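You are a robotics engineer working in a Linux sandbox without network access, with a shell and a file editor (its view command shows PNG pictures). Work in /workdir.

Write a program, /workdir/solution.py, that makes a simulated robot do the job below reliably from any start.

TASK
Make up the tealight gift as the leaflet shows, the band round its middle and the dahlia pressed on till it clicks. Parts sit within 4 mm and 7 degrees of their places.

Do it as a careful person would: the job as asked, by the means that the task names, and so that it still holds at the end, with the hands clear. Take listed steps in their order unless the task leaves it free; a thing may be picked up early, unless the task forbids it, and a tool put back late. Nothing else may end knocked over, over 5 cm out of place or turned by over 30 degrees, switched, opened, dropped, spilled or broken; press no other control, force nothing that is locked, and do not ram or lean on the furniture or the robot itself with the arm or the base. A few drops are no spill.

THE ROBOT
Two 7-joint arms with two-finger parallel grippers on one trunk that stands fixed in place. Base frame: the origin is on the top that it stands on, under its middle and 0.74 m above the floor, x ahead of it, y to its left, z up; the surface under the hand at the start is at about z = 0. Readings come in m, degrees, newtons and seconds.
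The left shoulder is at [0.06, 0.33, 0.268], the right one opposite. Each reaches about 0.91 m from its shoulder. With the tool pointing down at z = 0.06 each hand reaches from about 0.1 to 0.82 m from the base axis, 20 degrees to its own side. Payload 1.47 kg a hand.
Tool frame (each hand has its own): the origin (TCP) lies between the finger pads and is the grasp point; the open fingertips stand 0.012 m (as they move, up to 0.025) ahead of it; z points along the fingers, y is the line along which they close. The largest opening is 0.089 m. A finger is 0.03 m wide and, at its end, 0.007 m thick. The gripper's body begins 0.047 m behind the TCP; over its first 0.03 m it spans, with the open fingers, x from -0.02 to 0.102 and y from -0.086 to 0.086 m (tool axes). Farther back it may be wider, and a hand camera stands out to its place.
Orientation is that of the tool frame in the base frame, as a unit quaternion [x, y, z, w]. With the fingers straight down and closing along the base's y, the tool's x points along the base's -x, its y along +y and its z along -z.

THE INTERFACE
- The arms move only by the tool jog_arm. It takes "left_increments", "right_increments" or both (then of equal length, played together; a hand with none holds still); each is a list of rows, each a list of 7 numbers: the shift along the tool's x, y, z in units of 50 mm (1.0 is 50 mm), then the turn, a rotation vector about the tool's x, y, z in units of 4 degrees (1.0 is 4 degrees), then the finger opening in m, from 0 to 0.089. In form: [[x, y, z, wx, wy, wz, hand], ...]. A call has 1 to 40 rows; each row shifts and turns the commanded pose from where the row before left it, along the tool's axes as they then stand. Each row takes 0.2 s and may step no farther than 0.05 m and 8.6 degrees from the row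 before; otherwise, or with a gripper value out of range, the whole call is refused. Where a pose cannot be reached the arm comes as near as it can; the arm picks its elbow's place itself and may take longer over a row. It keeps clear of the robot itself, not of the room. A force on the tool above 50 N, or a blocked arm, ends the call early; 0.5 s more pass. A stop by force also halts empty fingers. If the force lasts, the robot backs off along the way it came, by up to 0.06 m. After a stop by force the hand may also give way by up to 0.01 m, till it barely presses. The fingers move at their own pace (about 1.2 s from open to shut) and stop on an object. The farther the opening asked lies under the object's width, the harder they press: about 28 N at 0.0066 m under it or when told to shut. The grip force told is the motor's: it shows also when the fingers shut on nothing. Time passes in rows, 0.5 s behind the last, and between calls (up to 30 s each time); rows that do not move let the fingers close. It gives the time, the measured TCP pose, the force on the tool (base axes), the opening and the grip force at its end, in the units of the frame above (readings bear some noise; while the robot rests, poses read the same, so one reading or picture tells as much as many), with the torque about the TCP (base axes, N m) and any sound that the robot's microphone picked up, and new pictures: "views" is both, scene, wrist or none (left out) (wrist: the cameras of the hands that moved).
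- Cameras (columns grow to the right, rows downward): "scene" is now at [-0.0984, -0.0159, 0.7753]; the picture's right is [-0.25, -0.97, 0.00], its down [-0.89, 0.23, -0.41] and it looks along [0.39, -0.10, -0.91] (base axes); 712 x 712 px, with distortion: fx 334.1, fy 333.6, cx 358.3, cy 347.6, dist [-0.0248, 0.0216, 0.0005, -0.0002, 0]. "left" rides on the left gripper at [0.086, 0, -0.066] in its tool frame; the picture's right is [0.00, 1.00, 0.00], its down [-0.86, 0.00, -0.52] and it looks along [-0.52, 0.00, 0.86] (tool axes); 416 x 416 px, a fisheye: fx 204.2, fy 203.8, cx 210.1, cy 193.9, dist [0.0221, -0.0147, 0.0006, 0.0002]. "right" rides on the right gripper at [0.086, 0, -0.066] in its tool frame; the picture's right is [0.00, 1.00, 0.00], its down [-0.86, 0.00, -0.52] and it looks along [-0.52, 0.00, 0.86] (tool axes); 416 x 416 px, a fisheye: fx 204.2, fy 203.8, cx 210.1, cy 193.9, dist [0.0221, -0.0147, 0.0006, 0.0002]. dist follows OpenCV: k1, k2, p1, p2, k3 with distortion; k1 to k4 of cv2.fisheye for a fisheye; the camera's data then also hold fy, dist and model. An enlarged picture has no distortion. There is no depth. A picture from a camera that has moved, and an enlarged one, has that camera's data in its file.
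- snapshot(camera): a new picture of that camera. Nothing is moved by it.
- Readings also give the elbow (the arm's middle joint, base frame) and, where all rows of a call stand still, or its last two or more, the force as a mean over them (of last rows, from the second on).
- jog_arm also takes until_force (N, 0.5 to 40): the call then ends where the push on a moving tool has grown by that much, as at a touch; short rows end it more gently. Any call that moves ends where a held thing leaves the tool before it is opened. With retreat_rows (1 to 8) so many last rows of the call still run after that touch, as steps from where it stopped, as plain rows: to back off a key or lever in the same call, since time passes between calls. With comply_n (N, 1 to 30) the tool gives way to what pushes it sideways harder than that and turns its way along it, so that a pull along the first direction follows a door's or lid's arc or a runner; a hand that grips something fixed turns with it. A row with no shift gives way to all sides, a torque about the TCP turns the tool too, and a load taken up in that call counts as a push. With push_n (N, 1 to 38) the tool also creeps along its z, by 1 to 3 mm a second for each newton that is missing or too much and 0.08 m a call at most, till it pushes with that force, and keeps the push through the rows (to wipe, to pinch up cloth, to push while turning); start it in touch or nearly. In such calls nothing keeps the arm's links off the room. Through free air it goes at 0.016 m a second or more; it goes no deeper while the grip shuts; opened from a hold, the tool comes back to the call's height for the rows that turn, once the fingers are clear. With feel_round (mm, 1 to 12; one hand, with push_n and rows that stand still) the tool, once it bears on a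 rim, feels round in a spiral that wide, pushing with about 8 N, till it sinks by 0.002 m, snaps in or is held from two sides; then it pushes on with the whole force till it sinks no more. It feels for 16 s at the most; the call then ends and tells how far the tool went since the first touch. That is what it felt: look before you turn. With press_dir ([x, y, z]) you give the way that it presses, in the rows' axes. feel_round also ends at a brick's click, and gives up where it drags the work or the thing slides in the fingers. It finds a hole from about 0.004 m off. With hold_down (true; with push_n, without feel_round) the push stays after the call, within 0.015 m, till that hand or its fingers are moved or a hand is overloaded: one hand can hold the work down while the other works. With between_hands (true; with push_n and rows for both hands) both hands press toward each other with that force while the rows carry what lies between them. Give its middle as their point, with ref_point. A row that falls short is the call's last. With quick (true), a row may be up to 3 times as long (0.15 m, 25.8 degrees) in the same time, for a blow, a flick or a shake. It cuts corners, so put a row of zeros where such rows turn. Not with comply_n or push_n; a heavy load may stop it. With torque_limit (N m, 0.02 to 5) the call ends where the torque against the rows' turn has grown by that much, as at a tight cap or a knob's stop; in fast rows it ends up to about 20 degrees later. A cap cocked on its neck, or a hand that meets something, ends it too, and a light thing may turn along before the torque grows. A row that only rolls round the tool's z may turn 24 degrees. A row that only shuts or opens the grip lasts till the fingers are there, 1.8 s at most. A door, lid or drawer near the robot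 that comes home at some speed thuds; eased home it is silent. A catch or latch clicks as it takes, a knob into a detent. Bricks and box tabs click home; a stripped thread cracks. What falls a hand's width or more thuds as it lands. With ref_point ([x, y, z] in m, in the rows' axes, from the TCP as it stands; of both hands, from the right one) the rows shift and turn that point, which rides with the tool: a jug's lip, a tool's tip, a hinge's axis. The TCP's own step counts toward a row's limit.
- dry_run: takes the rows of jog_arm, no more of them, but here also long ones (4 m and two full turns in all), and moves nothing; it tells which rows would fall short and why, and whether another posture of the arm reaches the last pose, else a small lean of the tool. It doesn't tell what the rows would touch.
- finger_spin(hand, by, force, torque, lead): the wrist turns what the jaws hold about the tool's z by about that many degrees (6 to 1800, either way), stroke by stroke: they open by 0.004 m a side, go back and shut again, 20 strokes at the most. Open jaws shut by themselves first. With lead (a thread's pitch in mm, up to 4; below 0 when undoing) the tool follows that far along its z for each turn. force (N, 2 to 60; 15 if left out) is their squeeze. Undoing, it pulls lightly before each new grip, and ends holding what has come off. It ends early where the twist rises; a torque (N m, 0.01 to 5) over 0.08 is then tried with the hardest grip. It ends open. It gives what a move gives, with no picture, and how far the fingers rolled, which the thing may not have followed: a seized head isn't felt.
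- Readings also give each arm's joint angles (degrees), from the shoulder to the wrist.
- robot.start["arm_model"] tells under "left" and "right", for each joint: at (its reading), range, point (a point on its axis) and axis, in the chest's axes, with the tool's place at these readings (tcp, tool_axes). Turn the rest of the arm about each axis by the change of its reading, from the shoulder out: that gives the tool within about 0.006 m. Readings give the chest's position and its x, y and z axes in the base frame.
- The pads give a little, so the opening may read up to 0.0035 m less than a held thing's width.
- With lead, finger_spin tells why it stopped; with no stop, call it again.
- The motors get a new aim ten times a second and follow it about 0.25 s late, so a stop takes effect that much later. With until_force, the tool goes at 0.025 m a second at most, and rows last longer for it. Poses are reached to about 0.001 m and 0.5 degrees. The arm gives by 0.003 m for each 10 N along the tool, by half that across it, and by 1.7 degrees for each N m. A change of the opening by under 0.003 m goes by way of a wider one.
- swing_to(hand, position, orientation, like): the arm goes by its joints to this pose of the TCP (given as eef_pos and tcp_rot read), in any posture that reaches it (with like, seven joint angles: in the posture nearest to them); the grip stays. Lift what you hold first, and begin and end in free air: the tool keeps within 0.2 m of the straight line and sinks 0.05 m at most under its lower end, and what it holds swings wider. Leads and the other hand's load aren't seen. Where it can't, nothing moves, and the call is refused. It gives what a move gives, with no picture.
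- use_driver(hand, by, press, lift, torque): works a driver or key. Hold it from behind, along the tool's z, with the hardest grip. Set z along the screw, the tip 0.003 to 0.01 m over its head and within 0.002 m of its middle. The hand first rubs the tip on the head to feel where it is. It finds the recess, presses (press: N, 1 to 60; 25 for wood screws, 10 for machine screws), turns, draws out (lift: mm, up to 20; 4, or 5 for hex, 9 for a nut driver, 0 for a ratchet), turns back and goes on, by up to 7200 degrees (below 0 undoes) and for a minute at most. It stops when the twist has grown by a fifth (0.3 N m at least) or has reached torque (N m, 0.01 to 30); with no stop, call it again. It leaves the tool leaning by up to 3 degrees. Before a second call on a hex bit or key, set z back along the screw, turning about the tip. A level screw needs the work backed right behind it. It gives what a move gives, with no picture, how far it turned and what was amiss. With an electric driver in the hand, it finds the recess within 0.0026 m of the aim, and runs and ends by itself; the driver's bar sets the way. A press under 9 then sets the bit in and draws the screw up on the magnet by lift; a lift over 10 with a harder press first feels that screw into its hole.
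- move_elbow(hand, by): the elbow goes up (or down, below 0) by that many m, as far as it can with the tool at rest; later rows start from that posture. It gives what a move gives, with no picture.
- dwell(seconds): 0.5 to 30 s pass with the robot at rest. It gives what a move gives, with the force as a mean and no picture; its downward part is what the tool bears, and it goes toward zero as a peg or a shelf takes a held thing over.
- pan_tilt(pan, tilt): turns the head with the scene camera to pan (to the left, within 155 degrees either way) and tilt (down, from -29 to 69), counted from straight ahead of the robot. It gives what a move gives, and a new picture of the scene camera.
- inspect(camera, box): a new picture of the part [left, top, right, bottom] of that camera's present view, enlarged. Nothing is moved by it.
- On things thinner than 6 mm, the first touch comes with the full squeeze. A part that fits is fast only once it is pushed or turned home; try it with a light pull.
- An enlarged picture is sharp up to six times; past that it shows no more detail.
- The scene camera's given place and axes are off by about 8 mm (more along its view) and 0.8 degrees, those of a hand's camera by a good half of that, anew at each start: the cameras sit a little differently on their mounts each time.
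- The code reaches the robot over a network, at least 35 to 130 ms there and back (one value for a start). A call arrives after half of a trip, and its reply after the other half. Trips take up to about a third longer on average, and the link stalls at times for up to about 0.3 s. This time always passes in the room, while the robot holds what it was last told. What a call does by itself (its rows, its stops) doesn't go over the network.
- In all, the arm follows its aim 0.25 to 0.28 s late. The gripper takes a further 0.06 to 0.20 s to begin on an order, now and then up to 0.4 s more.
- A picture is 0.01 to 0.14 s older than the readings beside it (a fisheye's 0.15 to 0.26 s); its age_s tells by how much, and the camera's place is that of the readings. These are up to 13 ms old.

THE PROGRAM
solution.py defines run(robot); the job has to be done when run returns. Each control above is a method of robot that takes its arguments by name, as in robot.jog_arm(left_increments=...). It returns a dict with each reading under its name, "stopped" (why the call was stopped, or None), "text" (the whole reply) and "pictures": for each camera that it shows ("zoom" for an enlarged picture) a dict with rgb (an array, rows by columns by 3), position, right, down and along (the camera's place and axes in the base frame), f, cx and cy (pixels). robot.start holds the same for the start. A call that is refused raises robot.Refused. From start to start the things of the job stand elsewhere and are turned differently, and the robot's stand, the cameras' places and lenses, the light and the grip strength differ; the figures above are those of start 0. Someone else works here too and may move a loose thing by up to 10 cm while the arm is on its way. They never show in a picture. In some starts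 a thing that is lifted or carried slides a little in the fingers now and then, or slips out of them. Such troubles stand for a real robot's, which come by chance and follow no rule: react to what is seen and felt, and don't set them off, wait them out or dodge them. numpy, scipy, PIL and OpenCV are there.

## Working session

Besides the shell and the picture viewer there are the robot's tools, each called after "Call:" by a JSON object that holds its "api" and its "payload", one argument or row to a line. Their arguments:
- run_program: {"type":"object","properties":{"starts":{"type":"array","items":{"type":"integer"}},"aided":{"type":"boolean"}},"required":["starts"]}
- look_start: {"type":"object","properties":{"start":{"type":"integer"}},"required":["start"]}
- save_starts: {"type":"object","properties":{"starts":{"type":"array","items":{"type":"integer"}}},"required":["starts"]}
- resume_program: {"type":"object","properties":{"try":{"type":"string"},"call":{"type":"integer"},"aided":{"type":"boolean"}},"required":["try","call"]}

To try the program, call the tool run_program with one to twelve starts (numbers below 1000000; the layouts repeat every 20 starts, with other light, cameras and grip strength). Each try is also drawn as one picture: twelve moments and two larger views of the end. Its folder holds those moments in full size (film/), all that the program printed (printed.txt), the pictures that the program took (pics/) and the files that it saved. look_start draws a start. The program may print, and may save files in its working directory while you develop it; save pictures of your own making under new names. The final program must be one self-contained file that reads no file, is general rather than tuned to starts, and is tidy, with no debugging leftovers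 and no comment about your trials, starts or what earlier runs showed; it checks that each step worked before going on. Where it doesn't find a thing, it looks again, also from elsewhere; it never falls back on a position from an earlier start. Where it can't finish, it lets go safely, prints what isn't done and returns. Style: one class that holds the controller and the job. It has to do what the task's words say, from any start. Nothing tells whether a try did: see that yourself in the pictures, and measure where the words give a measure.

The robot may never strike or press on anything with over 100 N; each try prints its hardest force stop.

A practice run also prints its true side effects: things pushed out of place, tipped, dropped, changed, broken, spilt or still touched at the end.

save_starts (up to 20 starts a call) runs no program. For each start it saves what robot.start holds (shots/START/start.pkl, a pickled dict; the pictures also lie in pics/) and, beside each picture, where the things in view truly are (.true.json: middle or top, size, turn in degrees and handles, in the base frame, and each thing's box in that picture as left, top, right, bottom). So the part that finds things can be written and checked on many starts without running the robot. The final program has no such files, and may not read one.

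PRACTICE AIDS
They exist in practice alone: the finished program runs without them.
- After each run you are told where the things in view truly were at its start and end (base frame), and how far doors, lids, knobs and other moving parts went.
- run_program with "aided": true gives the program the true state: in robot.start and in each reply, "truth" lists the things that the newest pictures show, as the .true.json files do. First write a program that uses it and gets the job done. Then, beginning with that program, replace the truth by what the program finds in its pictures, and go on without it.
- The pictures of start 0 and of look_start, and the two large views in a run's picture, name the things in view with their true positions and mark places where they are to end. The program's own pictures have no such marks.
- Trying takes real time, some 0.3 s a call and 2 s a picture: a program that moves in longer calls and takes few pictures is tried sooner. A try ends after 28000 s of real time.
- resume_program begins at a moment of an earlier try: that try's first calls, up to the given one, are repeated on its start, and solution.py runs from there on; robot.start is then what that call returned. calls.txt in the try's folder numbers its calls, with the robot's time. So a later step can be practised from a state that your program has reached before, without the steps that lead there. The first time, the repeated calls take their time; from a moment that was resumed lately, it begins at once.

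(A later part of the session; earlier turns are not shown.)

```bash
cd /workdir; sed -n 1,430p dev/job.py
```

```text
# ---------------------------------------------------------------- the controller and the job

SLOTS = (('peach', 60), ('peach', -60), ('ivory', 20), ('ivory', -20))
TRAY_FLOOR, LID_SEAT, BAND_TOP = 2.0, 4.5, 25.8
OVERHANG = 37
# A box that slides without this push on its lid (N) rattles, and the tealights creep out of their places.
STEADYING = 2
LEANS = (0, 10, -10, 20, -20, 35, -35, 50)
WORK_ZONE = block(95, 50, 40)


def sits_at(part, goal, tolerance=3.0):
    """Whether a part was measured to lie at a pose, in any of its symmetric turns."""
    if not part.sure:
        return False
    T, points = inv(goal) @ part.T, part.kind.body.points
    askew = 0.6 * abs(wrap(heading(T), 180)) if part.kind.period == 180 else 0
    return max(distance(goal, part.T), askew) < tolerance and abs(apply(T, points) - points)[:, 2].max() < 3 * MM


def either_way(T):
    return [T, T @ HALF_TURN]


def facing(T, direction):
    """T or its half turn, whichever points more like the other pose."""
    return T if T[:3, 0] @ direction[:3, 0] > 0 else T @ HALF_TURN


class GiftMaker:
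    """Keeps a model of the table and works from it; a step that goes wrong raises RuntimeError and is redone."""

    def __init__(self, robot):
        self.robot, self.reading, self.moving = robot, robot.start, False
        self.hands = [SimpleNamespace(name=name, side=side, aim=None, opening=80.0, mount=np.eye(4), part=None,
                                      grip=None, source=None) for name, side in (('left', 1), ('right', -1))]
        self.parts = [self.new_part(name) for name in 'lid tray dahlia band peach peach ivory ivory'.split()]
        self.board = self.bench = self.reserved = self.scene_error = self.attempt = None
        self.clicked = False

    # ------------------------------------------------------------ the model of the table

    @staticmethod
    def new_part(name, T=None, sure=False):
        return SimpleNamespace(identity=object(), name=name, kind=KINDS[name], T=T, sure=sure, roll=0, failed=[])

    def part(self, name):
        """The part of that name, which has to have been seen."""
        part = next((p for p in self.parts if p.name == name), None)
        if part and part.T is None:
            raise RuntimeError(f'the {name} is nowhere to be seen')
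        return part

    def others(self, *skip):
        return [p for p in self.parts if p.T is not None and p not in skip]

    def neighbours(self, part, within):
        """The parts that come that near to one, the nearest first."""
        gaps = [(gap(p.kind.body, p.T, part.kind.body, part.T), p) for p in self.others(part)
                if distance(p.T, part.T) < 175 + within]
        return [p for between, p in sorted(gaps, key=lambda item: item[0]) if between < within]

    def riders(self, base):
        """The loose parts that move along with the tray or the box."""
        if base.T is None or base.name not in ('tray', 'box'):
            return []
        names, size = (('peach', 'ivory'), (75, 12, 6)) if base.name == 'tray' else (('band',), (96, 8, 6))
        return [p for p in self.others(*(hand.part for hand in self.hands))
                if p.name in names and (abs(difference(base.T, p.T)[:3]) < size).all()]

    def note(self, part, T):
        """Records that a part has moved, with what rides on it."""
        for rider in self.riders(part):
            rider.T = T @ inv(part.T) @ rider.T
        part.T = T

    def room(self, model, T, *skip):
        """The gap between a placed shape and the parts or furniture around it."""
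        return min([gap(model, T, p.kind.body, p.T) for p in self.others(*skip) if distance(p.T, T) < 260]
                   + [gap(model, T, TRUNK, np.eye(4)), gap(model, T, BACKDROP, self.board)])

    def hand_room(self, hand, T, narrow, wide, *skip):
        """The gap around a hand at a pose; below 0 also where it is out of reach or meets the board or table."""
        model = hand_shape(round(narrow), round(wide))
        if strain(hand, T) == np.inf or not self.above_floor(model, T, 0.7):
            return -1
        return min([self.room(model, T, *skip)] + [gap(model, T, hand_shape(50, 50), self.tool(other))
                                                   for other in self.hands if other is not hand and other.part])

    def above_floor(self, model, T, margin):
        low = bottom(model, T)
        return low > 8 + margin or (low > margin and gap(model, T, BOARD, self.board) > margin)

    def lies_well(self, part):
        """Whether a part lies upright and level on the board, so that it can be gripped exactly."""
        d = difference(self.board, part.T)
        return not part.roll and tilt(part.T) < 2 and (abs(d[:3]) < (155, 385, 2.5)).all()

    # ------------------------------------------------------------ moving the arms

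    def tool(self, hand):
        T = pose(self.reading[hand.name + '_eef_pos'])
        T[:3, :3] = Rotation.from_quat(self.reading[hand.name + '_tcp_rot']).as_matrix()
        return T

    def finger_gap(self, hand):
        return self.reading[hand.name + '_finger_gap'] / MM

    def order(self, control, **arguments):
        """Runs a control of the robot, listens, and checks that the hands still hold their parts."""
        self.reading = getattr(self.robot, control)(**arguments)
        self.moving = control != 'dwell'
        self.clicked |= any(line.startswith('heard') and ('snap' in line or 'click' in line)
                            for line in self.reading['text'].splitlines())
        for hand in self.hands:
            if hand.part:
                self.note(hand.part, self.tool(hand) @ hand.grip)
                hand.part.sure = False
        for hand in self.hands:
            if hand.part and self.finger_gap(hand) < hand.opening + 1.2:
                part, hand.part = hand.part, None
                self.set_fingers(hand, part.kind.width + 9)
                raise RuntimeError(f'the {part.name} slipped out of the fingers')

    def move_together(self, goals, step=30.0, turn=8.0, touch=None, press=None):
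        """Moves hands straight to their goals, or till they meet a force of touch N; tells whether they did.

        With press, the hand keeps pressing down with that force on the way.
        """
        starts = [self.tool(hand) if hand.aim is None else hand.aim for hand, _ in goals]
        n = max(path_length(hand, start, T, step, turn) for start, (hand, T) in zip(starts, goals))
        rows = {}
        for start, (hand, T) in zip(starts, goals):
            path, hand.aim = straight_path(hand, start, T, n), None
            rows[hand.name + '_increments'] = [
                (difference(a, b) / [50, 50, 50, 4, 4, 4]).round(5).tolist() + [float(hand.opening * MM)]
                for a, b in zip(path, path[1:])]
        guard = {'until_force': touch} if touch else {}
        if press:
            guard.update(push_n=press, press_dir=(-starts[0][2, :3]).tolist())
        for k in range(0, n, 40):
            self.order('jog_arm', **{key: value[k:k + 40] for key, value in rows.items()}, **guard)
            stopped = self.reading['stopped']
            if stopped and touch and 'as was asked' in stopped:
                return True
            if stopped:
                raise RuntimeError(stopped)
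        for start, (hand, T) in zip(starts, goals):
            miss = difference(T, self.tool(hand))
            if np.linalg.norm(miss[:3]) > 8 or np.linalg.norm(miss[3:]) > 3:
                raise RuntimeError(f'the {hand.name} hand fell short of its goal')
            # Part of the miss is chance; the rest, more of it after a long way, shows where the arm really aims.
            share = min(1, 0.4 + np.linalg.norm(T[:3, 3] - start[:3, 3]) / 0.15)
            hand.aim = None if press else T @ motion(share * np.append(miss[:3] * MM, np.radians(miss[3:])))
        return False

    def move(self, hand, T, **how):
        return self.move_together([(hand, T)], **how)

    def settle(self, hand, T, tolerance=0.45):
        """Moves a hand till its reading agrees with the pose."""
        for _ in range(8):
            if (abs(difference(T, self.tool(hand))) < tolerance * np.array([1, 1, 1.5, 0.8, 0.8, 0.6])).all():
                break
            self.move(hand, T, step=12)

    def set_fingers(self, hand, opening):
        hand.opening = opening
        self.order('jog_arm', **{hand.name + '_increments': [[0, 0, 0, 0, 0, 0, float(opening * MM)]]})

    def swing(self, hand, T):
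        """Moves an arm by its joints; tells whether the robot found a way."""
        hand.aim = None
        try:
            self.order('swing_to', hand=hand.name, position=T[:3, 3].tolist(), like=posture(hand, T),
                       orientation=Rotation.from_matrix(T[:3, :3]).as_quat().tolist())
        except self.robot.Refused:
            return False
        if self.reading['stopped']:
            raise RuntimeError(self.reading['stopped'])
        return True

    def gate(self, hand, T):
        """The pose in free air, over T or else nearer to the middle of the table, by which a hand comes and goes."""
        high = at_least(160, T)
        inward = np.array([0.36 - T[0, 3], -T[1, 3], 0])
        gates = [pose(share * inward) @ high for share in (0, 0.15, 0.3, 0.5)]
        return next((U for U in gates if self.board is None or self.hand_room(hand, U, 40, 75) > 8), high)

    def go(self, hand, T):
        """Takes an empty hand through free air to a pose."""
        def is_clear(path, margin):
            return self.board is None or all(self.hand_room(hand, U, 40, 75) > margin for U in path[1:-1])

        here = self.tool(hand)
        if path_length(hand, here, T, 160, 25) > 1 or not is_clear(straight_path(hand, here, T, 6), 5):
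            if here[2, 3] < 0.12 or (here[2, 3] < 0.15 and hand.aim is not None):
                self.move(hand, self.gate(hand, here))
            gate = self.gate(hand, T)
            for x, y, z in (gate[:3, 3], (0.33, np.clip(T[1, 3], -0.15, 0.15), 0.32), (0.36, 0.25 * hand.side, 0.32)):
                way = [self.tool(hand), pose((x, y, z) - gate[:3, 3]) @ gate, gate][:2 + (z != gate[2, 3])]
                if all(is_clear(swing_path(hand, a, b), 8) for a, b in zip(way, way[1:])) and all(
                        self.swing(hand, stop) for stop in way[1:]):
                    break
            else:
                raise RuntimeError(f'the {hand.name} hand has no clear way')
        if np.linalg.norm(difference(self.tool(hand), T)) > 3:
            self.move(hand, T)

    def park(self, hand):
        """Takes a hand up and aside, from where its camera overlooks that side of the table."""
        self.go(hand, pose((0.30, 0.43 * hand.side, 0.45), 180) @ DOWN)

    def travel(self, hand, T):
        """Takes a hand to a pose after the other one, if idle, has made way."""
        for other in self.hands:
            if other is not hand and not other.part:
                self.park(other)
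        self.go(hand, T)

    # ------------------------------------------------------------ looking

    def zoom(self, camera, uv, size):
        """An enlarged picture of the square that holds these pixels."""
        uv = np.clip(uv, 0, size - 1)
        half = np.clip(np.ptp(uv, axis=0).max() / 2 + 3, 35, size // 2 - 1)
        centre = np.clip((uv.min(0) + uv.max(0)) / 2, half, size - 1 - half)
        box = [int(value) for value in (*(centre - half), *(centre + half))]
        return self.robot.inspect(camera=camera, box=box)['pictures']['zoom']

    def photo(self, hand, points):
        """An enlarged view of these points from a hand at rest."""
        if self.moving:
            self.order('dwell', seconds=0.5)
        tool, lens = self.tool(hand), self.robot.start['pictures'][hand.name]
        q = apply(inv(tool @ MOUNT), points)
        r = np.hypot(q[:, :1], q[:, 1:2]) + 1e-9
        picture = self.zoom(hand.name, q[:, :2] / r * np.arctan2(r, q[:, 2:]) * lens['f'] + [lens['cx'], lens['cy']],
                            len(lens['rgb']))
        T = camera_pose(picture)
        T[:3, 3] = tool[:3, 3] - T[:3, :3] @ inv(MOUNT)[:3, 3]
        fingers = [planes_of(apply(self.tool(h), solid * MM)) for h in self.hands
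                   for solid in finger_solids(self.finger_gap(h) - 1, self.finger_gap(h) + 1)]
        return make_view(picture, T @ hand.mount, fingers)

    def photo_of(self, hand, part, margin):
        points = part.kind.body.points
        return self.photo(hand, apply(part.T, points + np.sign(points.round(6)) * [margin * MM, margin * MM, 0]))

    def showing(self, view, part):
        """The view, with the parts that may hide this one."""
        hiding = [solid for p in self.neighbours(part, 25) for solid in solids_at(p.kind.body, p.T)]
        return SimpleNamespace(**{**vars(view), 'blockers': view.blockers + hiding})

    def scene_views(self, error):
        head = self.robot.pan_tilt(pan=0, tilt=62)['pictures']['scene']
        whole = make_view(head, camera_pose(head))
        pictures = [self.zoom('scene', project(whole, corners((0.06, 0.58), (y - 0.22, y + 0.22), (0,))),
                              len(head['rgb'])) for y in (0.38, 0, -0.38)]
        return [make_view(picture, error @ camera_pose(picture)) for picture in pictures]

    def overview(self, hand):
        y = self.tool(hand)[1, 3] * 0.85
        return self.photo(hand, corners((0.08, 0.54), (y - 0.22, y + 0.22), (0,)))

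    def calibrate(self, hand):
        """Finds how a hand's camera sits on its mount, from views of the board's grid."""
        for y in (40, 130, -40):
            pairs = []
            for yaw, lean in ((10, 30), (40, -10), (110, 15), (170, 35), (200, -5)):
                T = pose(yaw=yaw * hand.side) @ DOWN @ pose(pitch=lean)
                T[:3, 3] = (0.33, y * MM * hand.side, BOARD_TOP) - apply(T @ MOUNT, [0, 0, 0.19])
                if pairs:
                    self.move(hand, T)
                else:
                    hand.mount = np.eye(4)
                    self.travel(hand, T)
                view = self.photo(hand, apply(T @ MOUNT, corners((-0.6, 0.6), (-0.6, 0.5), (1,))))
                pairs.append((view.T, *pose_over_grid(view)))
            pairs = [(told, seen) for told, seen, marks in pairs if marks > 60]
            if len(pairs) >= 4:
                hand.mount, misfit = mount_error(pairs)
                if np.median(abs(misfit).max(1)) < 0.7:
                    return
        raise RuntimeError(f"the {hand.name} camera can't be checked against the board's grid")

    def get_bearings(self):
        """Finds the board, and corrects all three cameras."""
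        for hand in self.hands:
            self.park(hand)
        seen, quality = find_board(self.scene_views(np.eye(4)))
        if quality < 0.3:
            raise RuntimeError('the board is nowhere to be seen')
        self.board = level(seen, BOARD_TOP)
        views = []
        for hand in self.hands:
            self.calibrate(hand)
            self.park(hand)
            views.append(self.overview(hand))
        board, quality = fit(views, BOARD, self.board, [30, 30, 0, 0, 0, 2], reach=8, tolerance=1.2)
        if quality < 0.4:
            raise RuntimeError("the board's edges don't show clearly")
        self.board, self.scene_error = board, board @ inv(seen)

    def search(self, views, wanted):
        """Looks for the wanted parts in views from one place; gives those that don't show."""
        evidence = colour_evidence(table_map(views, self.board))
        for name in [part.name for part in wanted]:
            taken = near(self.board @ shift(x=480), 300, 270)
            for other in self.others(*wanted):
                if evidence[other.name] is evidence[name]:
                    taken |= near(other.T, 26, 26)
            T, score = find_part(name, evidence, views[0].T[:3, 3], taken)
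            if score < 0.42:
                continue
            part = min((p for p in wanted if p.name == name), key=lambda p: 1e3 if p.T is None else distance(p.T, T))
            wanted = [p for p in wanted if p is not part]
            if part.T is None:
                part.T = T
            elif not part.sure or (25 < distance(part.T, T) < 130 and score > 0.5):
                for moved in [part] + self.riders(part):
                    moved.sure = False
                self.note(part, facing(T, part.T))
        return wanted

    def survey(self):
        """Finds all parts, first with the head's camera, then from other places with those of the hands."""
        for hand in self.hands:
            self.park(hand)
        settled = [p for base in self.others() for p in self.riders(base) if p.sure]
        settled += [p for lid in self.others() if lid.name == 'lid' for p in self.neighbours(lid, -0.5) if p.sure]
        missing = self.search(self.scene_views(self.scene_error), [p for p in self.parts if p not in settled])
        for lookout, hand in itertools.product((None, 0.13), self.hands):
            if missing:
                if lookout:
                    self.travel(hand, pose((0.33, lookout * hand.side, 0.36), 180) @ DOWN)
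                missing = self.search([self.overview(hand)], missing)

    def locate(self, part, plan):
        """Measures a part from two or three places around the planned grasp."""
        hand, hover = plan.hand, shift(z=60) @ plan.start @ plan.grasp
        axes = pose(yaw=heading(hover @ DOWN))
        around = [axes @ shift(x, y, 55) @ inv(axes) @ hover
                  for x, y in ((70, 0), (40, 70), (40, -70), (0, 80), (0, -80), (-40, 0))]
        around = [T for T in around if self.hand_room(hand, T, 40, 75) > 10]
        hand.opening, photos, part.sure, self.attempt = plan.opening, [], False, plan
        places = around[:1] + [hover] + around[1:2]
        for place in places:
            self.travel(hand, place)
            photos.append(self.photo_of(hand, part, 28))
            views = [self.showing(photo, part) for photo in photos]
            last = place is places[-1]
            if len(views) > 1 or last:
                T, quality = find_pose(views, part.kind, part.T, self.board, last)
                if quality > (0.38 if last else part.kind.clear_fit):
                    part.T, part.sure = T, True
                    part.roll = band_roll(views, T) if part.name == 'band' else 0
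                    for rider in self.riders(part):
                        self.look_again(photos[-1], rider)
                    if tilt(T) < 2 and any(part in self.riders(p) for p in self.others() if p.name == 'tray'):
                        part.T = level(T, BOARD_TOP + TRAY_FLOOR * MM)
                        self.look_again(photos[-1], part)
                    return
        raise RuntimeError(f'the {part.name} is not where it was')

    def examine(self, part, hands=None):
        """Measures a part, with one of these hands if it can, even where other parts leave no room to grip it."""
        plan = self.plan(part, hands=hands) or self.plan(part, ignore=self.others())
        if not plan:
            raise RuntimeError(f"the {part.name} can't be reached")
        self.locate(part, plan)

    def look_again(self, view, part, doubt=6):
        """Corrects the place of a part that lies about where it was; tells whether it showed there."""
        views = [self.showing(view, part)]
        T, quality = max((measure(views, part.kind, [(part.T, 0)], d) for d in (1.5, 3, doubt)), key=lambda f: f[1])
        part.sure = quality > 0.38
        if part.sure:
            self.note(part, T)
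            for hand in self.hands:
                if hand.part is part:
                    hand.grip = inv(self.tool(hand)) @ T
        return part.sure

    def confirm(self, hand, part):
        if not self.look_again(self.photo_of(hand, part, 14), part):
            raise RuntimeError(f'the {part.name} is not where it was')

    def check_grip(self, hand):
        """Measures how the held part sits in the fingers now."""
        part, view = hand.part, self.photo_of(hand, hand.part, 10)
        tool = self.tool(hand)
        T, quality = fit([view], part.kind.outline, part.T, [5, 0.7, 5, 0, 6, 0.5], tool[:3, :3])
        if quality < 0.35 or np.linalg.norm(difference(part.T, T)[:3]) > 7:
            raise RuntimeError(f'the {part.name} has shifted in the fingers')
        hand.grip, part.T = inv(tool) @ T, T

    # ------------------------------------------------------------ planning

    def route(self, hand, part, start, grip, goal):
        """The ends of the lowest clear, level way for a part held by grip from start to above goal; or None."""
        body, width, riders = part.kind.body, part.kind.width, self.riders(part)
        for lift in (24, 32, 42, 56):
            height = max(bottom(body, goal), 8) + lift - min(12, max(0, bottom(body, goal) - 12))
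            a, b = (shift(z=height - bottom(body, T)) @ T @ inv(grip) for T in (start, goal))
            if all(self.room(body, T @ grip, part, *riders) > 3.5 and self.hand_room(hand, T, width, width, part) > 3.5
                   for T in straight_path(hand, a, b, path_length(hand, a, b, 18, 12))):
                return a, b
        return None

    def plan(self, part, goals=(), hands=None, leans=LEANS, turns=None, offsets=None, heights=None, ignore=()):
        """The easiest clear way to grip a part and take it to one of the goals (none: only to grip it); or None."""
        width, riders, heights = part.kind.width, self.riders(part), heights or part.kind.heights
        ignore = [*ignore, *(p for p in self.neighbours(part, -0.5) if p.kind.width < width)]
        starts = [part.T @ pose(yaw=turn) for turn in turns or range(0, 360, part.kind.period)]
        grasps = [(hand, grasp_pose(width, height, offset, lean), 1.5 * abs(lean) + 0.3 * abs(offset)
                   + 15 * (height - heights[0]) + 0.03 * distance(self.tool(hand), part.T))
                  for hand, lean, offset, height in itertools.product(
                      hands or self.hands, leans, offsets or part.kind.offsets, heights)]
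        queue = []
        for g, (hand, grasp, price) in enumerate(grasps):
            ends = [(e, strain(hand, goal @ grasp) + 0.03 * distance(goal, part.T), wrist_angle(hand, goal @ grasp),
                     azimuth(hand, goal)) for e, goal in enumerate(goals)]
            for s, start in enumerate(starts):
                T = start @ grasp
                cost = price + max(strain(hand, T), strain(hand, at_least(160, T))) + sum(
                    np.interp(np.linalg.norm(difference(T, U)), [0, 60], [80, 15]) for h, U in part.failed if h is hand)
                wrist, bearing = wrist_angle(hand, T), azimuth(hand, start)
```

```bash
cd /workdir; sed -n 430,840p dev/job.py
```

```text
                wrist, bearing = wrist_angle(hand, T), azimuth(hand, start)
                queue += [(cost + more + 0.15 * abs(hand.side * (w - wrist) + b - bearing), 0, g, s, e)
                          for e, more, w, b in ends or [(0, 0.05 * abs(wrist), wrist, bearing)] if cost + more < np.inf]

        def crowding(room):
            return np.inf if room < 0.7 else 4 * max(0, 10 - room)

        @cache
        def at_start(g, s):
            hand, grasp, _ = grasps[g]
            path = [starts[s] @ grasp, starts[s] @ shift(z=20) @ grasp, shift(z=60) @ starts[s] @ grasp]
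            return min((price + crowding(min(self.hand_room(hand, T, width, opening, part, *ignore) for T in path)),
                        opening) for opening, price in ((width + 18, 0), (width + 9, 12)))

        @cache
        def at_goal(g, e):
            hand, grasp, _ = grasps[g]
            bases = [p for p in self.others() if distance(p.T, goals[e]) < 65 and p.name in ('tray', 'band', 'box')]
            skip = [part, *riders, *bases, *(rider for base in bases for rider in self.riders(base))]
            return crowding(self.hand_room(hand, goals[e] @ grasp, width, width + 10, *skip))

        heapq.heapify(queue)
        blocked = 0
        while queue and blocked < 25:
            cost, stage, g, s, e = heapq.heappop(queue)
            hand, grasp, _ = grasps[g]
            if stage < (2 if goals else 1):
                cost += at_goal(g, e) if stage else at_start(g, s)[0]
                if cost < np.inf:
                    heapq.heappush(queue, (cost, stage + 1, g, s, e))
            elif not goals or self.route(hand, part, starts[s], inv(grasp), goals[e]):
                return SimpleNamespace(part=part, hand=hand, grasp=grasp, start=starts[s], opening=at_start(g, s)[1],
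                                       goal=goals[e] if goals else None, cost=cost)
            else:
                blocked += 1
        return None

    def free_spots(self, part):
        """Yields lists of nearby poses on the board, away from other parts and the reserved zone, the best first."""
        places = sorted((self.board @ shift(x, y) @ pose(yaw=90) for x in range(-120, 121, 20)
                         for y in range(-300, 301, 20)), key=lambda T: distance(T, part.T))
        turns = range(0, 360, 180 if part.roll or part.kind.offsets is ALONG else 45)
        for margin, hands in ((25, all), (12, all), (12, any), (6, any)):
            spots = []
            for T in places:
                if (len(spots) < 8 and hands(270 < distance(T, shoulder(hand)) < 620 for hand in self.hands)
                        and all(distance(T, U) > 50 for U in spots + [part.T])
                        and gap(part.kind.body, T, *self.reserved) > 10
                        and self.room(part.kind.body, T, part) > margin):
                    spots.append(T)
            if len(spots) > (2 if margin > 12 else 0):
                yield [T @ pose(yaw=turn) for T in spots for turn in turns]

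    def choose_bench(self):
        """Picks the place to work at: along the board, in reach of both hands, with few parts in the way."""
        zone, loose = shape([WORK_ZONE], spacing=8), self.others(self.part('tray'))

        def cost(T):
            gaps = [gap(p.kind.body, p.T, zone, T) for p in loose if distance(p.T, T) < 230]
            return sum(100 if g < 0 else max(0, 20 - g) for g in gaps) + 0.15 * distance(T, pose((0.33, 0, 0)))

        self.bench = min((pose((x * MM, y * MM, BOARD_TOP), heading(self.board) + 90)
                          for x in range(300, 371, 14) for y in range(-120, 121, 20)), key=cost)
        self.reserved = (zone, self.bench)

    # ------------------------------------------------------------ picking and placing

    def grasp(self, plan, also_see=None):
        """Grips a part as planned, after a last look from above."""
        hand, part = plan.hand, plan.part
        part.T, hand.opening, self.attempt = plan.start, plan.opening, plan
        self.travel(hand, shift(z=60) @ part.T @ plan.grasp)
        if abs(self.finger_gap(hand) - plan.opening) > 2:
            self.set_fingers(hand, plan.opening)
        for seen in filter(None, (part, also_see)):
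            self.confirm(hand, seen)
        T = part.T @ plan.grasp
        self.settle(hand, part.T @ shift(z=24) @ plan.grasp, 1.0)
        if self.move(hand, T, step=5, touch=4) and self.move(hand, T, step=3, touch=4):
            raise RuntimeError(f'the fingers met something beside the {part.name}')
        self.settle(hand, T, 0.7)
        self.set_fingers(hand, part.kind.width - part.kind.squeeze)
        part.sure = False
        if self.reading[hand.name + '_gripper_force'] < 2 or abs(self.finger_gap(hand) - part.kind.width) > 3.5:
            self.release(hand, plan.opening)
            raise RuntimeError(f'the fingers missed the {part.name}')
        x, _, z, _, pitch, _ = difference(self.tool(hand), T)
        hand.part, hand.source = part, part.T
        hand.grip = pose((x * MM, 0, z * MM), pitch=pitch) @ inv(plan.grasp)

    def release(self, hand, opening=None):
        """Lets go and lifts the hand off."""
        part, hand.part = hand.part, None
        self.set_fingers(hand, opening or part.kind.width + 10)
        self.move(hand, shift(z=60) @ self.tool(hand), step=15)

    def carry(self, hand, goals):
        """Carries the held part to above the first of the goals that it has a clear way to."""
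        for goal in goals:
            ends = self.route(hand, hand.part, hand.part.T, hand.grip, goal)
            if ends:
                self.move(hand, ends[0], step=10)
                self.move(hand, ends[1], step=20, turn=6)
                return
        raise RuntimeError(f'the {hand.part.name} has no clear way')

    def lower(self, hand, goal, entry, force, slack):
        """Lines the held part up at the entry height and lowers it till it bears; tells whether it is at the goal."""
        self.settle(hand, shift(z=entry) @ goal @ inv(hand.grip), slack / 5.5)
        for _ in range(2):
            self.move(hand, shift(z=-3) @ goal @ inv(hand.grip), step=3, touch=force)
            height = (hand.part.T[2, 3] - goal[2, 3]) / MM
            if height < 2:
                break
        if height < slack:
            hand.grip = inv(self.tool(hand)) @ shift(z=-height) @ hand.part.T
            self.note(hand.part, self.tool(hand) @ hand.grip)
        return height < slack

    def put_down(self, hand, goal):
        self.carry(hand, [goal])
        if not self.lower(hand, goal, 14, 2, 9):
            raise RuntimeError(f'something lies under the {hand.part.name}')
        self.release(hand)

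    def plan_righting(self, part, spots):
        """Plans to set a band that has rolled over down on an edge, from which it tips onto its bottom."""
        goals = [rolled(T, -70 * np.sign(part.roll)) for T in spots]
        goals = [shift(z=8 - bottom(part.kind.outline, T)) @ T for T in goals]
        plans = [self.plan(part, [T @ pose(yaw=turn) for T in goals], turns=[turn], leans=(-20, 50))
                 for turn in (0, 180)]
        return min((plan for plan in plans if plan and plan.cost < 150), key=lambda plan: plan.cost, default=None)

    def set_aside(self, part):
        """Moves a measured part to a free spot on the board, and turns it up on the way if need be."""
        for spots in self.free_spots(part):
            plan = (part.roll and self.plan_righting(part, spots)) or self.plan(part, spots)
            if plan:
                self.grasp(plan)
                self.put_down(plan.hand, plan.goal)
                part.T, part.roll = level(plan.goal @ shift(z=15), BOARD_TOP), 0
                return
        raise RuntimeError(f"the {part.name} can't be moved from where it lies")

    def fetch(self, part, goals=(), tolerance=3.0, **choices):
        """Grips a part for one of the goals and gives the plan.

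        Gives None if the part is there already, or first had to be looked at, set aside or cleared of a neighbour.
        """
        plan = (goals and self.plan(part, goals, **choices)) or self.plan(part)
        if not plan and not part.sure:
            return self.examine(part)
        if not plan:
            close = [p for p in self.neighbours(part, 100) if p.name != 'box' and part not in self.riders(p)]
            plans = (self.plan(p) for k, p in enumerate(close) if self.plan(part, ignore=close[:k + 1]))
            plan, goals = next(filter(None, plans), None), ()
            if not plan:
                raise RuntimeError(f"the {part.name} can't be reached")
            part = plan.part
        self.locate(part, plan)
        if any(sits_at(part, goal, tolerance) for goal in goals) and not part.roll:
            return None
        plan = goals and self.lies_well(part) and self.plan(part, goals, **choices)
        if not plan:
            return self.set_aside(part)
        self.grasp(plan)
        return plan

    def make_room(self, *staying):
        """Sets one part aside that lies in the reserved zone; tells whether there was one."""
        for part in self.others(*staying):
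            if gap(part.kind.body, part.T, *self.reserved) < 0:
                self.fetch(part)
                return True
        return False

    def assemble(self, plan, base, entry, force):
        """Puts the held part in or on another one, looking at both before each try; gives the pose aimed at."""
        hand, part, seat, self.clicked = plan.hand, plan.part, inv(base.T) @ plan.goal, False
        for nudge in (0, 0, 0.8, -0.8):
            sides = sorted((65, -65), key=lambda y: distance(part.T, base.T @ seat @ shift(y=y)))
            self.carry(hand, [base.T @ seat @ shift(x, y) for x in (35, 0) for y in sides])
            self.check_grip(hand)
            self.confirm(hand, base)
            goal = base.T @ seat @ shift(x=nudge)
            self.carry(hand, [goal])
            if self.lower(hand, goal, entry, force, 2.5) or self.clicked:
                return goal
        raise RuntimeError(f"the {part.name} won't go on the {base.name}")

    # ------------------------------------------------------------ the steps of the leaflet

    def place_tray(self):
        tray = self.part('tray')
        if not self.make_room(tray, *self.riders(tray)):
            plan = self.fetch(tray, either_way(self.bench), 6)
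            if plan:
                self.put_down(plan.hand, plan.goal)

    def filled_slots(self):
        tray = self.part('tray')
        return {slot: p for name, slot in SLOTS for p in self.others()
                if p.name == name and sits_at(p, tray.T @ shift(slot, 0, TRAY_FLOOR), 2.5)}

    def add_tealight(self, name, slot):
        tray, filled = self.part('tray'), self.filled_slots()
        low, high = (difference(tray.T, filled[x].T)[0] - x if x in filled else 0 for x in (slot - 40, slot + 40))
        give_way = max(0, low - 1.1) + min(0, high + 1.1)
        goal = tray.T @ shift(slot + np.clip(give_way, -1.2, 1.2), 0, TRAY_FLOOR)
        loose = self.others(tray, *filled.values())
        light = min((p for p in loose if p.name == name), key=lambda p: distance(p.T, goal), default=None)
        if not light:
            raise RuntimeError(f'one {name} tealight is nowhere to be seen')
        for other in loose:
            if other is not light and gap(other.kind.body, other.T, light.kind.body, goal) < -1:
                return self.fetch(other)
        plan = self.fetch(light, either_way(goal), 1.3, leans=(0,), heights=(11,))
        if plan:
            goal = self.assemble(plan, tray, 20, 2)
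            self.settle(plan.hand, shift(z=0.7) @ goal @ inv(plan.hand.grip), 0.6)
            self.release(plan.hand)
            view = self.photo_of(plan.hand, tray, 10)
            for part in [tray] + self.riders(tray):
                self.look_again(view, part, 4)

    def close_lid(self):
        lid, tray = self.part('lid'), self.part('tray')
        seat = tray.T @ shift(z=LID_SEAT)
        if sits_at(lid, seat):
            self.parts = [p for p in self.parts if p.name in ('dahlia', 'band')]
            self.parts.insert(0, self.new_part('box', level(lid.T, BOARD_TOP), sure=True))
            return
        plan = self.fetch(lid, either_way(seat), leans=LEANS[:5])
        if plan:
            self.assemble(plan, tray, 17.5, 3)
            self.release(plan.hand)

    def fit_band(self):
        """The band's bottom has to pass under the tray, so it goes on where the box overhangs the board's edge."""
        box, band = self.part('box'), self.part('band')
        side = 1 if self.board[1, 3] < 0 else -1
        outer, inner = self.hands[::side]
        edge = self.board @ shift(difference(self.board, self.bench)[0], side * (390 + OVERHANG - 84)) @ pose(
            yaw=90 * side)
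        bench, entry, box.T = facing(self.bench, edge), edge @ shift(112, 0, -8), facing(box.T, edge)
        if not box.sure:
            return self.examine(box, [inner])
        if not band.sure and band in self.neighbours(box, 20):
            return self.examine(band, [outer])
        if not self.riders(box):
            lane = np.vstack([apply(T, WORK_ZONE * MM) for T in (box.T, bench, edge, edge @ shift(70))])
            self.reserved = (shape([lane / MM], spacing=10), pose())
            if self.make_room(box, band):
                return
            if not sits_at(band, entry, 6):
                plan = self.fetch(band, either_way(entry), 6, leans=LEANS[:5])
                if plan:
                    self.put_down(plan.hand, plan.goal)
                return
        threaded = self.riders(box) and difference(box.T, band.T)[0] < 73
        self.hold(inner, box, -71.5)
        if not threaded:
            self.move(inner, edge @ inv(inner.grip), step=12, turn=3, press=STEADYING)
        band.T = facing(band.T, edge) @ HALF_TURN
        self.hold(outer, band, -3, box)
        if not threaded:
            self.thread(outer, box)
        self.centre_band(outer, inner, bench)

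    def hold(self, hand, part, offset, also_see=None):
        """Grips the box or the band with the hand leaning away from where the other hand will be."""
        plan = self.plan(part, hands=[hand], leans=(-16,), turns=[0], offsets=[offset])
        if not plan:
            raise RuntimeError(f"the {part.name} can't be held for sliding the band on")
        self.grasp(plan, also_see)
        hand.source = None

    def thread(self, hand, box):
        """Slides the held band over the overhanging end of the box."""
        def at(along, depth):
            return level(box.T, BOARD_TOP) @ shift(along, 0, -depth) @ HALF_TURN @ inv(hand.grip)

        self.move(hand, at(110, 2.2), step=4)
        for depth in (2.2, 1.4, 3.0, 2.2):
            self.settle(hand, at(101, depth), 0.35)
            if not (self.move(hand, at(91, depth), step=1.2, touch=3)
                    or self.move(hand, at(69, depth + 0.3), step=3, touch=4)):
                return
            self.move(hand, at(104, depth), step=3)
            self.confirm(hand, box)
        self.move(hand, at(112, 8), step=2, touch=2)
        raise RuntimeError("the band won't go over the end of the box")

    def centre_band(self, outer, inner, bench):
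        """Pushes the box through the held band, lifts the two back to the bench, and sets the band exactly."""
        def off_centre():
            return pose(difference(box.T, band.T)[0] * MM * level(box.T)[:3, 0])

        def shift_both(M, **how):
            return self.move_together([(hand, M @ self.tool(hand)) for hand in self.hands], turn=3, **how)

        box, band = inner.part, outer.part
        if self.move(inner, off_centre() @ self.tool(inner), step=5, touch=10, press=STEADYING):
            raise RuntimeError('the band sticks on the box')
        if shift_both(shift(z=6.5) @ level(box.T, BOARD_TOP) @ inv(box.T), step=2, touch=8):
            raise RuntimeError('the band catches on the board')
        shift_both(shift(z=6) @ bench @ inv(box.T), step=10)
        shift_both(shift(z=-6), step=1.2, touch=3)
        for _ in range(4):
            self.confirm(outer, box)
            if distance(off_centre(), pose()) < 0.9:
                break
            self.settle(outer, inv(off_centre()) @ self.tool(outer), 0.6)
        self.release(inner)
        self.release(outer)
        box.T, band.T, box.sure = level(box.T, BOARD_TOP + 1.5 * MM), level(band.T, BOARD_TOP), False

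    def press_dahlia(self):
        dahlia, band = self.part('dahlia'), self.part('band')
        goals = [band.T @ pose((0, 0, BAND_TOP * MM), yaw) for yaw in range(15, 360, 30)]
        if sits_at(dahlia, goals[0]):
            plan = self.plan(dahlia, leans=(0,))
            if not plan:
                raise RuntimeError("the dahlia can't be reached")
            self.grasp(plan)
        else:
            plan = self.fetch(dahlia, goals, leans=LEANS[:3])
            if not plan:
                return
            self.assemble(plan, band, 7, 6)
        if not self.clicked:
            self.move(plan.hand, shift(z=-6) @ self.tool(plan.hand), step=1, touch=10)
        self.release(plan.hand)
        if not self.clicked:
            raise RuntimeError("the dahlia didn't click")
        if not self.look_again(self.photo_of(plan.hand, dahlia, 14), dahlia):
            self.locate(dahlia, plan)

    def next_step(self):
        """The first thing that the leaflet still asks for, as (what, how); None when the gift is made."""
        if self.scene_error is None:
            return 'finding the board', self.get_bearings
        if not self.others():
            return 'finding the parts', self.survey
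        if self.bench is None:
            return 'the tray', self.choose_bench
        box = self.part('box')
        if not box:
            if not sits_at(self.part('tray'), self.bench, 6):
                return 'the tray', self.place_tray
            empty = [(name, slot) for name, slot in SLOTS if slot not in self.filled_slots()]
            if empty:
                return f'the {empty[0][0]} tealights', lambda: self.add_tealight(*empty[0])
            return 'the lid', self.close_lid
        band = self.part('band')
        if self.clicked and self.part('dahlia').sure and distance(band.T, self.part('dahlia').T) < 10:
            return None
        if not (box.sure and sits_at(band, level(box.T, BOARD_TOP), 1.7)):
            return 'the band', self.fit_band
        return 'the dahlia', self.press_dahlia

    def let_go(self):
        """Puts back what the hands still hold, and takes them clear."""
        for hand in self.hands:
            try:
                if hand.part and hand.source is not None:
                    self.put_down(hand, hand.source)
                elif not hand.part and self.tool(hand)[2, 3] < 0.08:
                    self.move(hand, shift(z=60) @ self.tool(hand), step=10)
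            except (RuntimeError, self.robot.Refused) as trouble:
                print(f'While letting go: {trouble}.')
                if hand.part:
                    self.move(hand, shift(z=8 - bottom(hand.part.kind.body, hand.part.T)) @ self.tool(hand),
                              step=3, touch=2)
            if hand.part:
                self.release(hand)
        for hand in self.hands:
            self.park(hand)

    def make_gift(self):
        what, troubles, lost = 'finding the board', 0, False
        for _ in range(120):
            try:
                if lost:
                    self.let_go()
                    if self.others():
                        self.survey()
                    lost = False
                step = self.next_step()
                if not step:
                    what = None
                    break
                (what, action), self.attempt = step, None
                action()
            except (RuntimeError, self.robot.Refused) as trouble:
                print(f'Trouble with {what}: {trouble}.')
                if self.attempt:
                    self.attempt.part.failed.append((self.attempt.hand, self.attempt.start @ self.attempt.grasp))
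                troubles, lost = troubles + 1, True
                if troubles > 14:
                    break
        try:
            self.let_go()
        except (RuntimeError, self.robot.Refused) as trouble:
            print(f"The hands couldn't be taken clear: {trouble}.")
        print(f'Not done: {what}, and whatever follows it on the leaflet.' if what else 'The gift is made up.')


def run(robot):
    GiftMaker(robot).make_gift()
```

```bash
cd /workdir; cat dev/t_lean2.py; cat dev/t_lean.py | head -50; ls -la /tmp/lean.pkl
```

```text
__name__='x'
exec(open('/workdir/dev/t_lean.py').read())
def err(l,T):
    n=int(l['run'].split('start')[1]); tr=min((t for t in layout(n) if short(t)==l['model']),key=lambda t:np.linalg.norm(np.array(t['centre'][:2])-T[:2,3]))
    c=apply(T,[0,0,KINDS[l['model']].body.points[:,2].max()/2]); return f"t{tilt(T):.0f} y{wrap(heading(T)-tr['yaw'],KINDS[l['model']].period):.0f} {((c-tr['centre'])*1e3).round().astype(int)}"
for l in C:
    if l['model'] in('tray','lid','dahlia') and l['q']<0.68:
        V=[unpack(v) for v in l['views']]; k=KINDS[l['model']]
        T,q=find_pose(V,k,l['T0'],l['B'],False); o=f"{l['run'][-3:]} {l['model']} {len(V)} {q:.2f} {err(l,T)}"
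        # again from the result
        T2,q2=measure(V,k,resting_poses(k,T,l['B'],8)+[(T,6)],4); o+=f" | {q2:.2f} {err(l,T2)}"
        T3,q3=measure(V,k,resting_poses(k,l['T0'],l['B'],14),14); o+=f" | {q3:.2f} {err(l,T3)}"
        Tb=max((T,q),(T2,q2),(T3,q3),key=lambda f:f[1])[0]
        o+=' | single '+' '.join(f"{measure([v],k,[(Tb,3)],2)[1]:.2f}" for v in V)
        print(o,flush=True)
exec(open('/workdir/dev/lib.py').read())
import os
if not os.path.exists('/tmp/lean.pkl'):
    C=[]
    for f in sorted(glob.glob('/workdir/runs/03[4-9]_*/log.pkl')+glob.glob('/workdir/runs/04*/log.pkl')):
        for l in pickle.load(open(f,'rb')):
            if l['tag']=='pose' and 'B' in l and len(resting_poses(KINDS[l['model']],l['T0'],l['B'],14))>1 and abs(difference(l['B'],l['T0'])[1])<395:
                C.append(dict(l,run=f.split('/')[3]))
    pickle.dump(C,open('/tmp/lean.pkl','wb'))
C=pickle.load(open('/tmp/lean.pkl','rb'))
if __name__=='__main__':
  for l in C:
    n=int(l['run'].split('start')[1]); tr=min((t for t in layout(n) if short(t) in ((l['model'],) if l['model']!='peach' else ('peach','ivory'))),key=lambda t:np.linalg.norm(np.array(t['centre'][:2])-l['T'][:2,3]))
    c=apply(l['T'],[0,0,KINDS[l['model']].body.points[:,2].max()/2]); d=(c-tr['centre'])*1e3
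    if tr['tilt']>2 or tilt(l['T'])>2 or l['q']<0.7: print(l['run'][:3],n,l['n'],l['model'],len(l['views']),'q',round(l['q'],2),'tilt',round(tilt(l['T'])),round(tr['tilt']),d.round().astype(int))
-rw-r--r-- 1 agent agent 3659451 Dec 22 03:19 /tmp/lean.pkl
```

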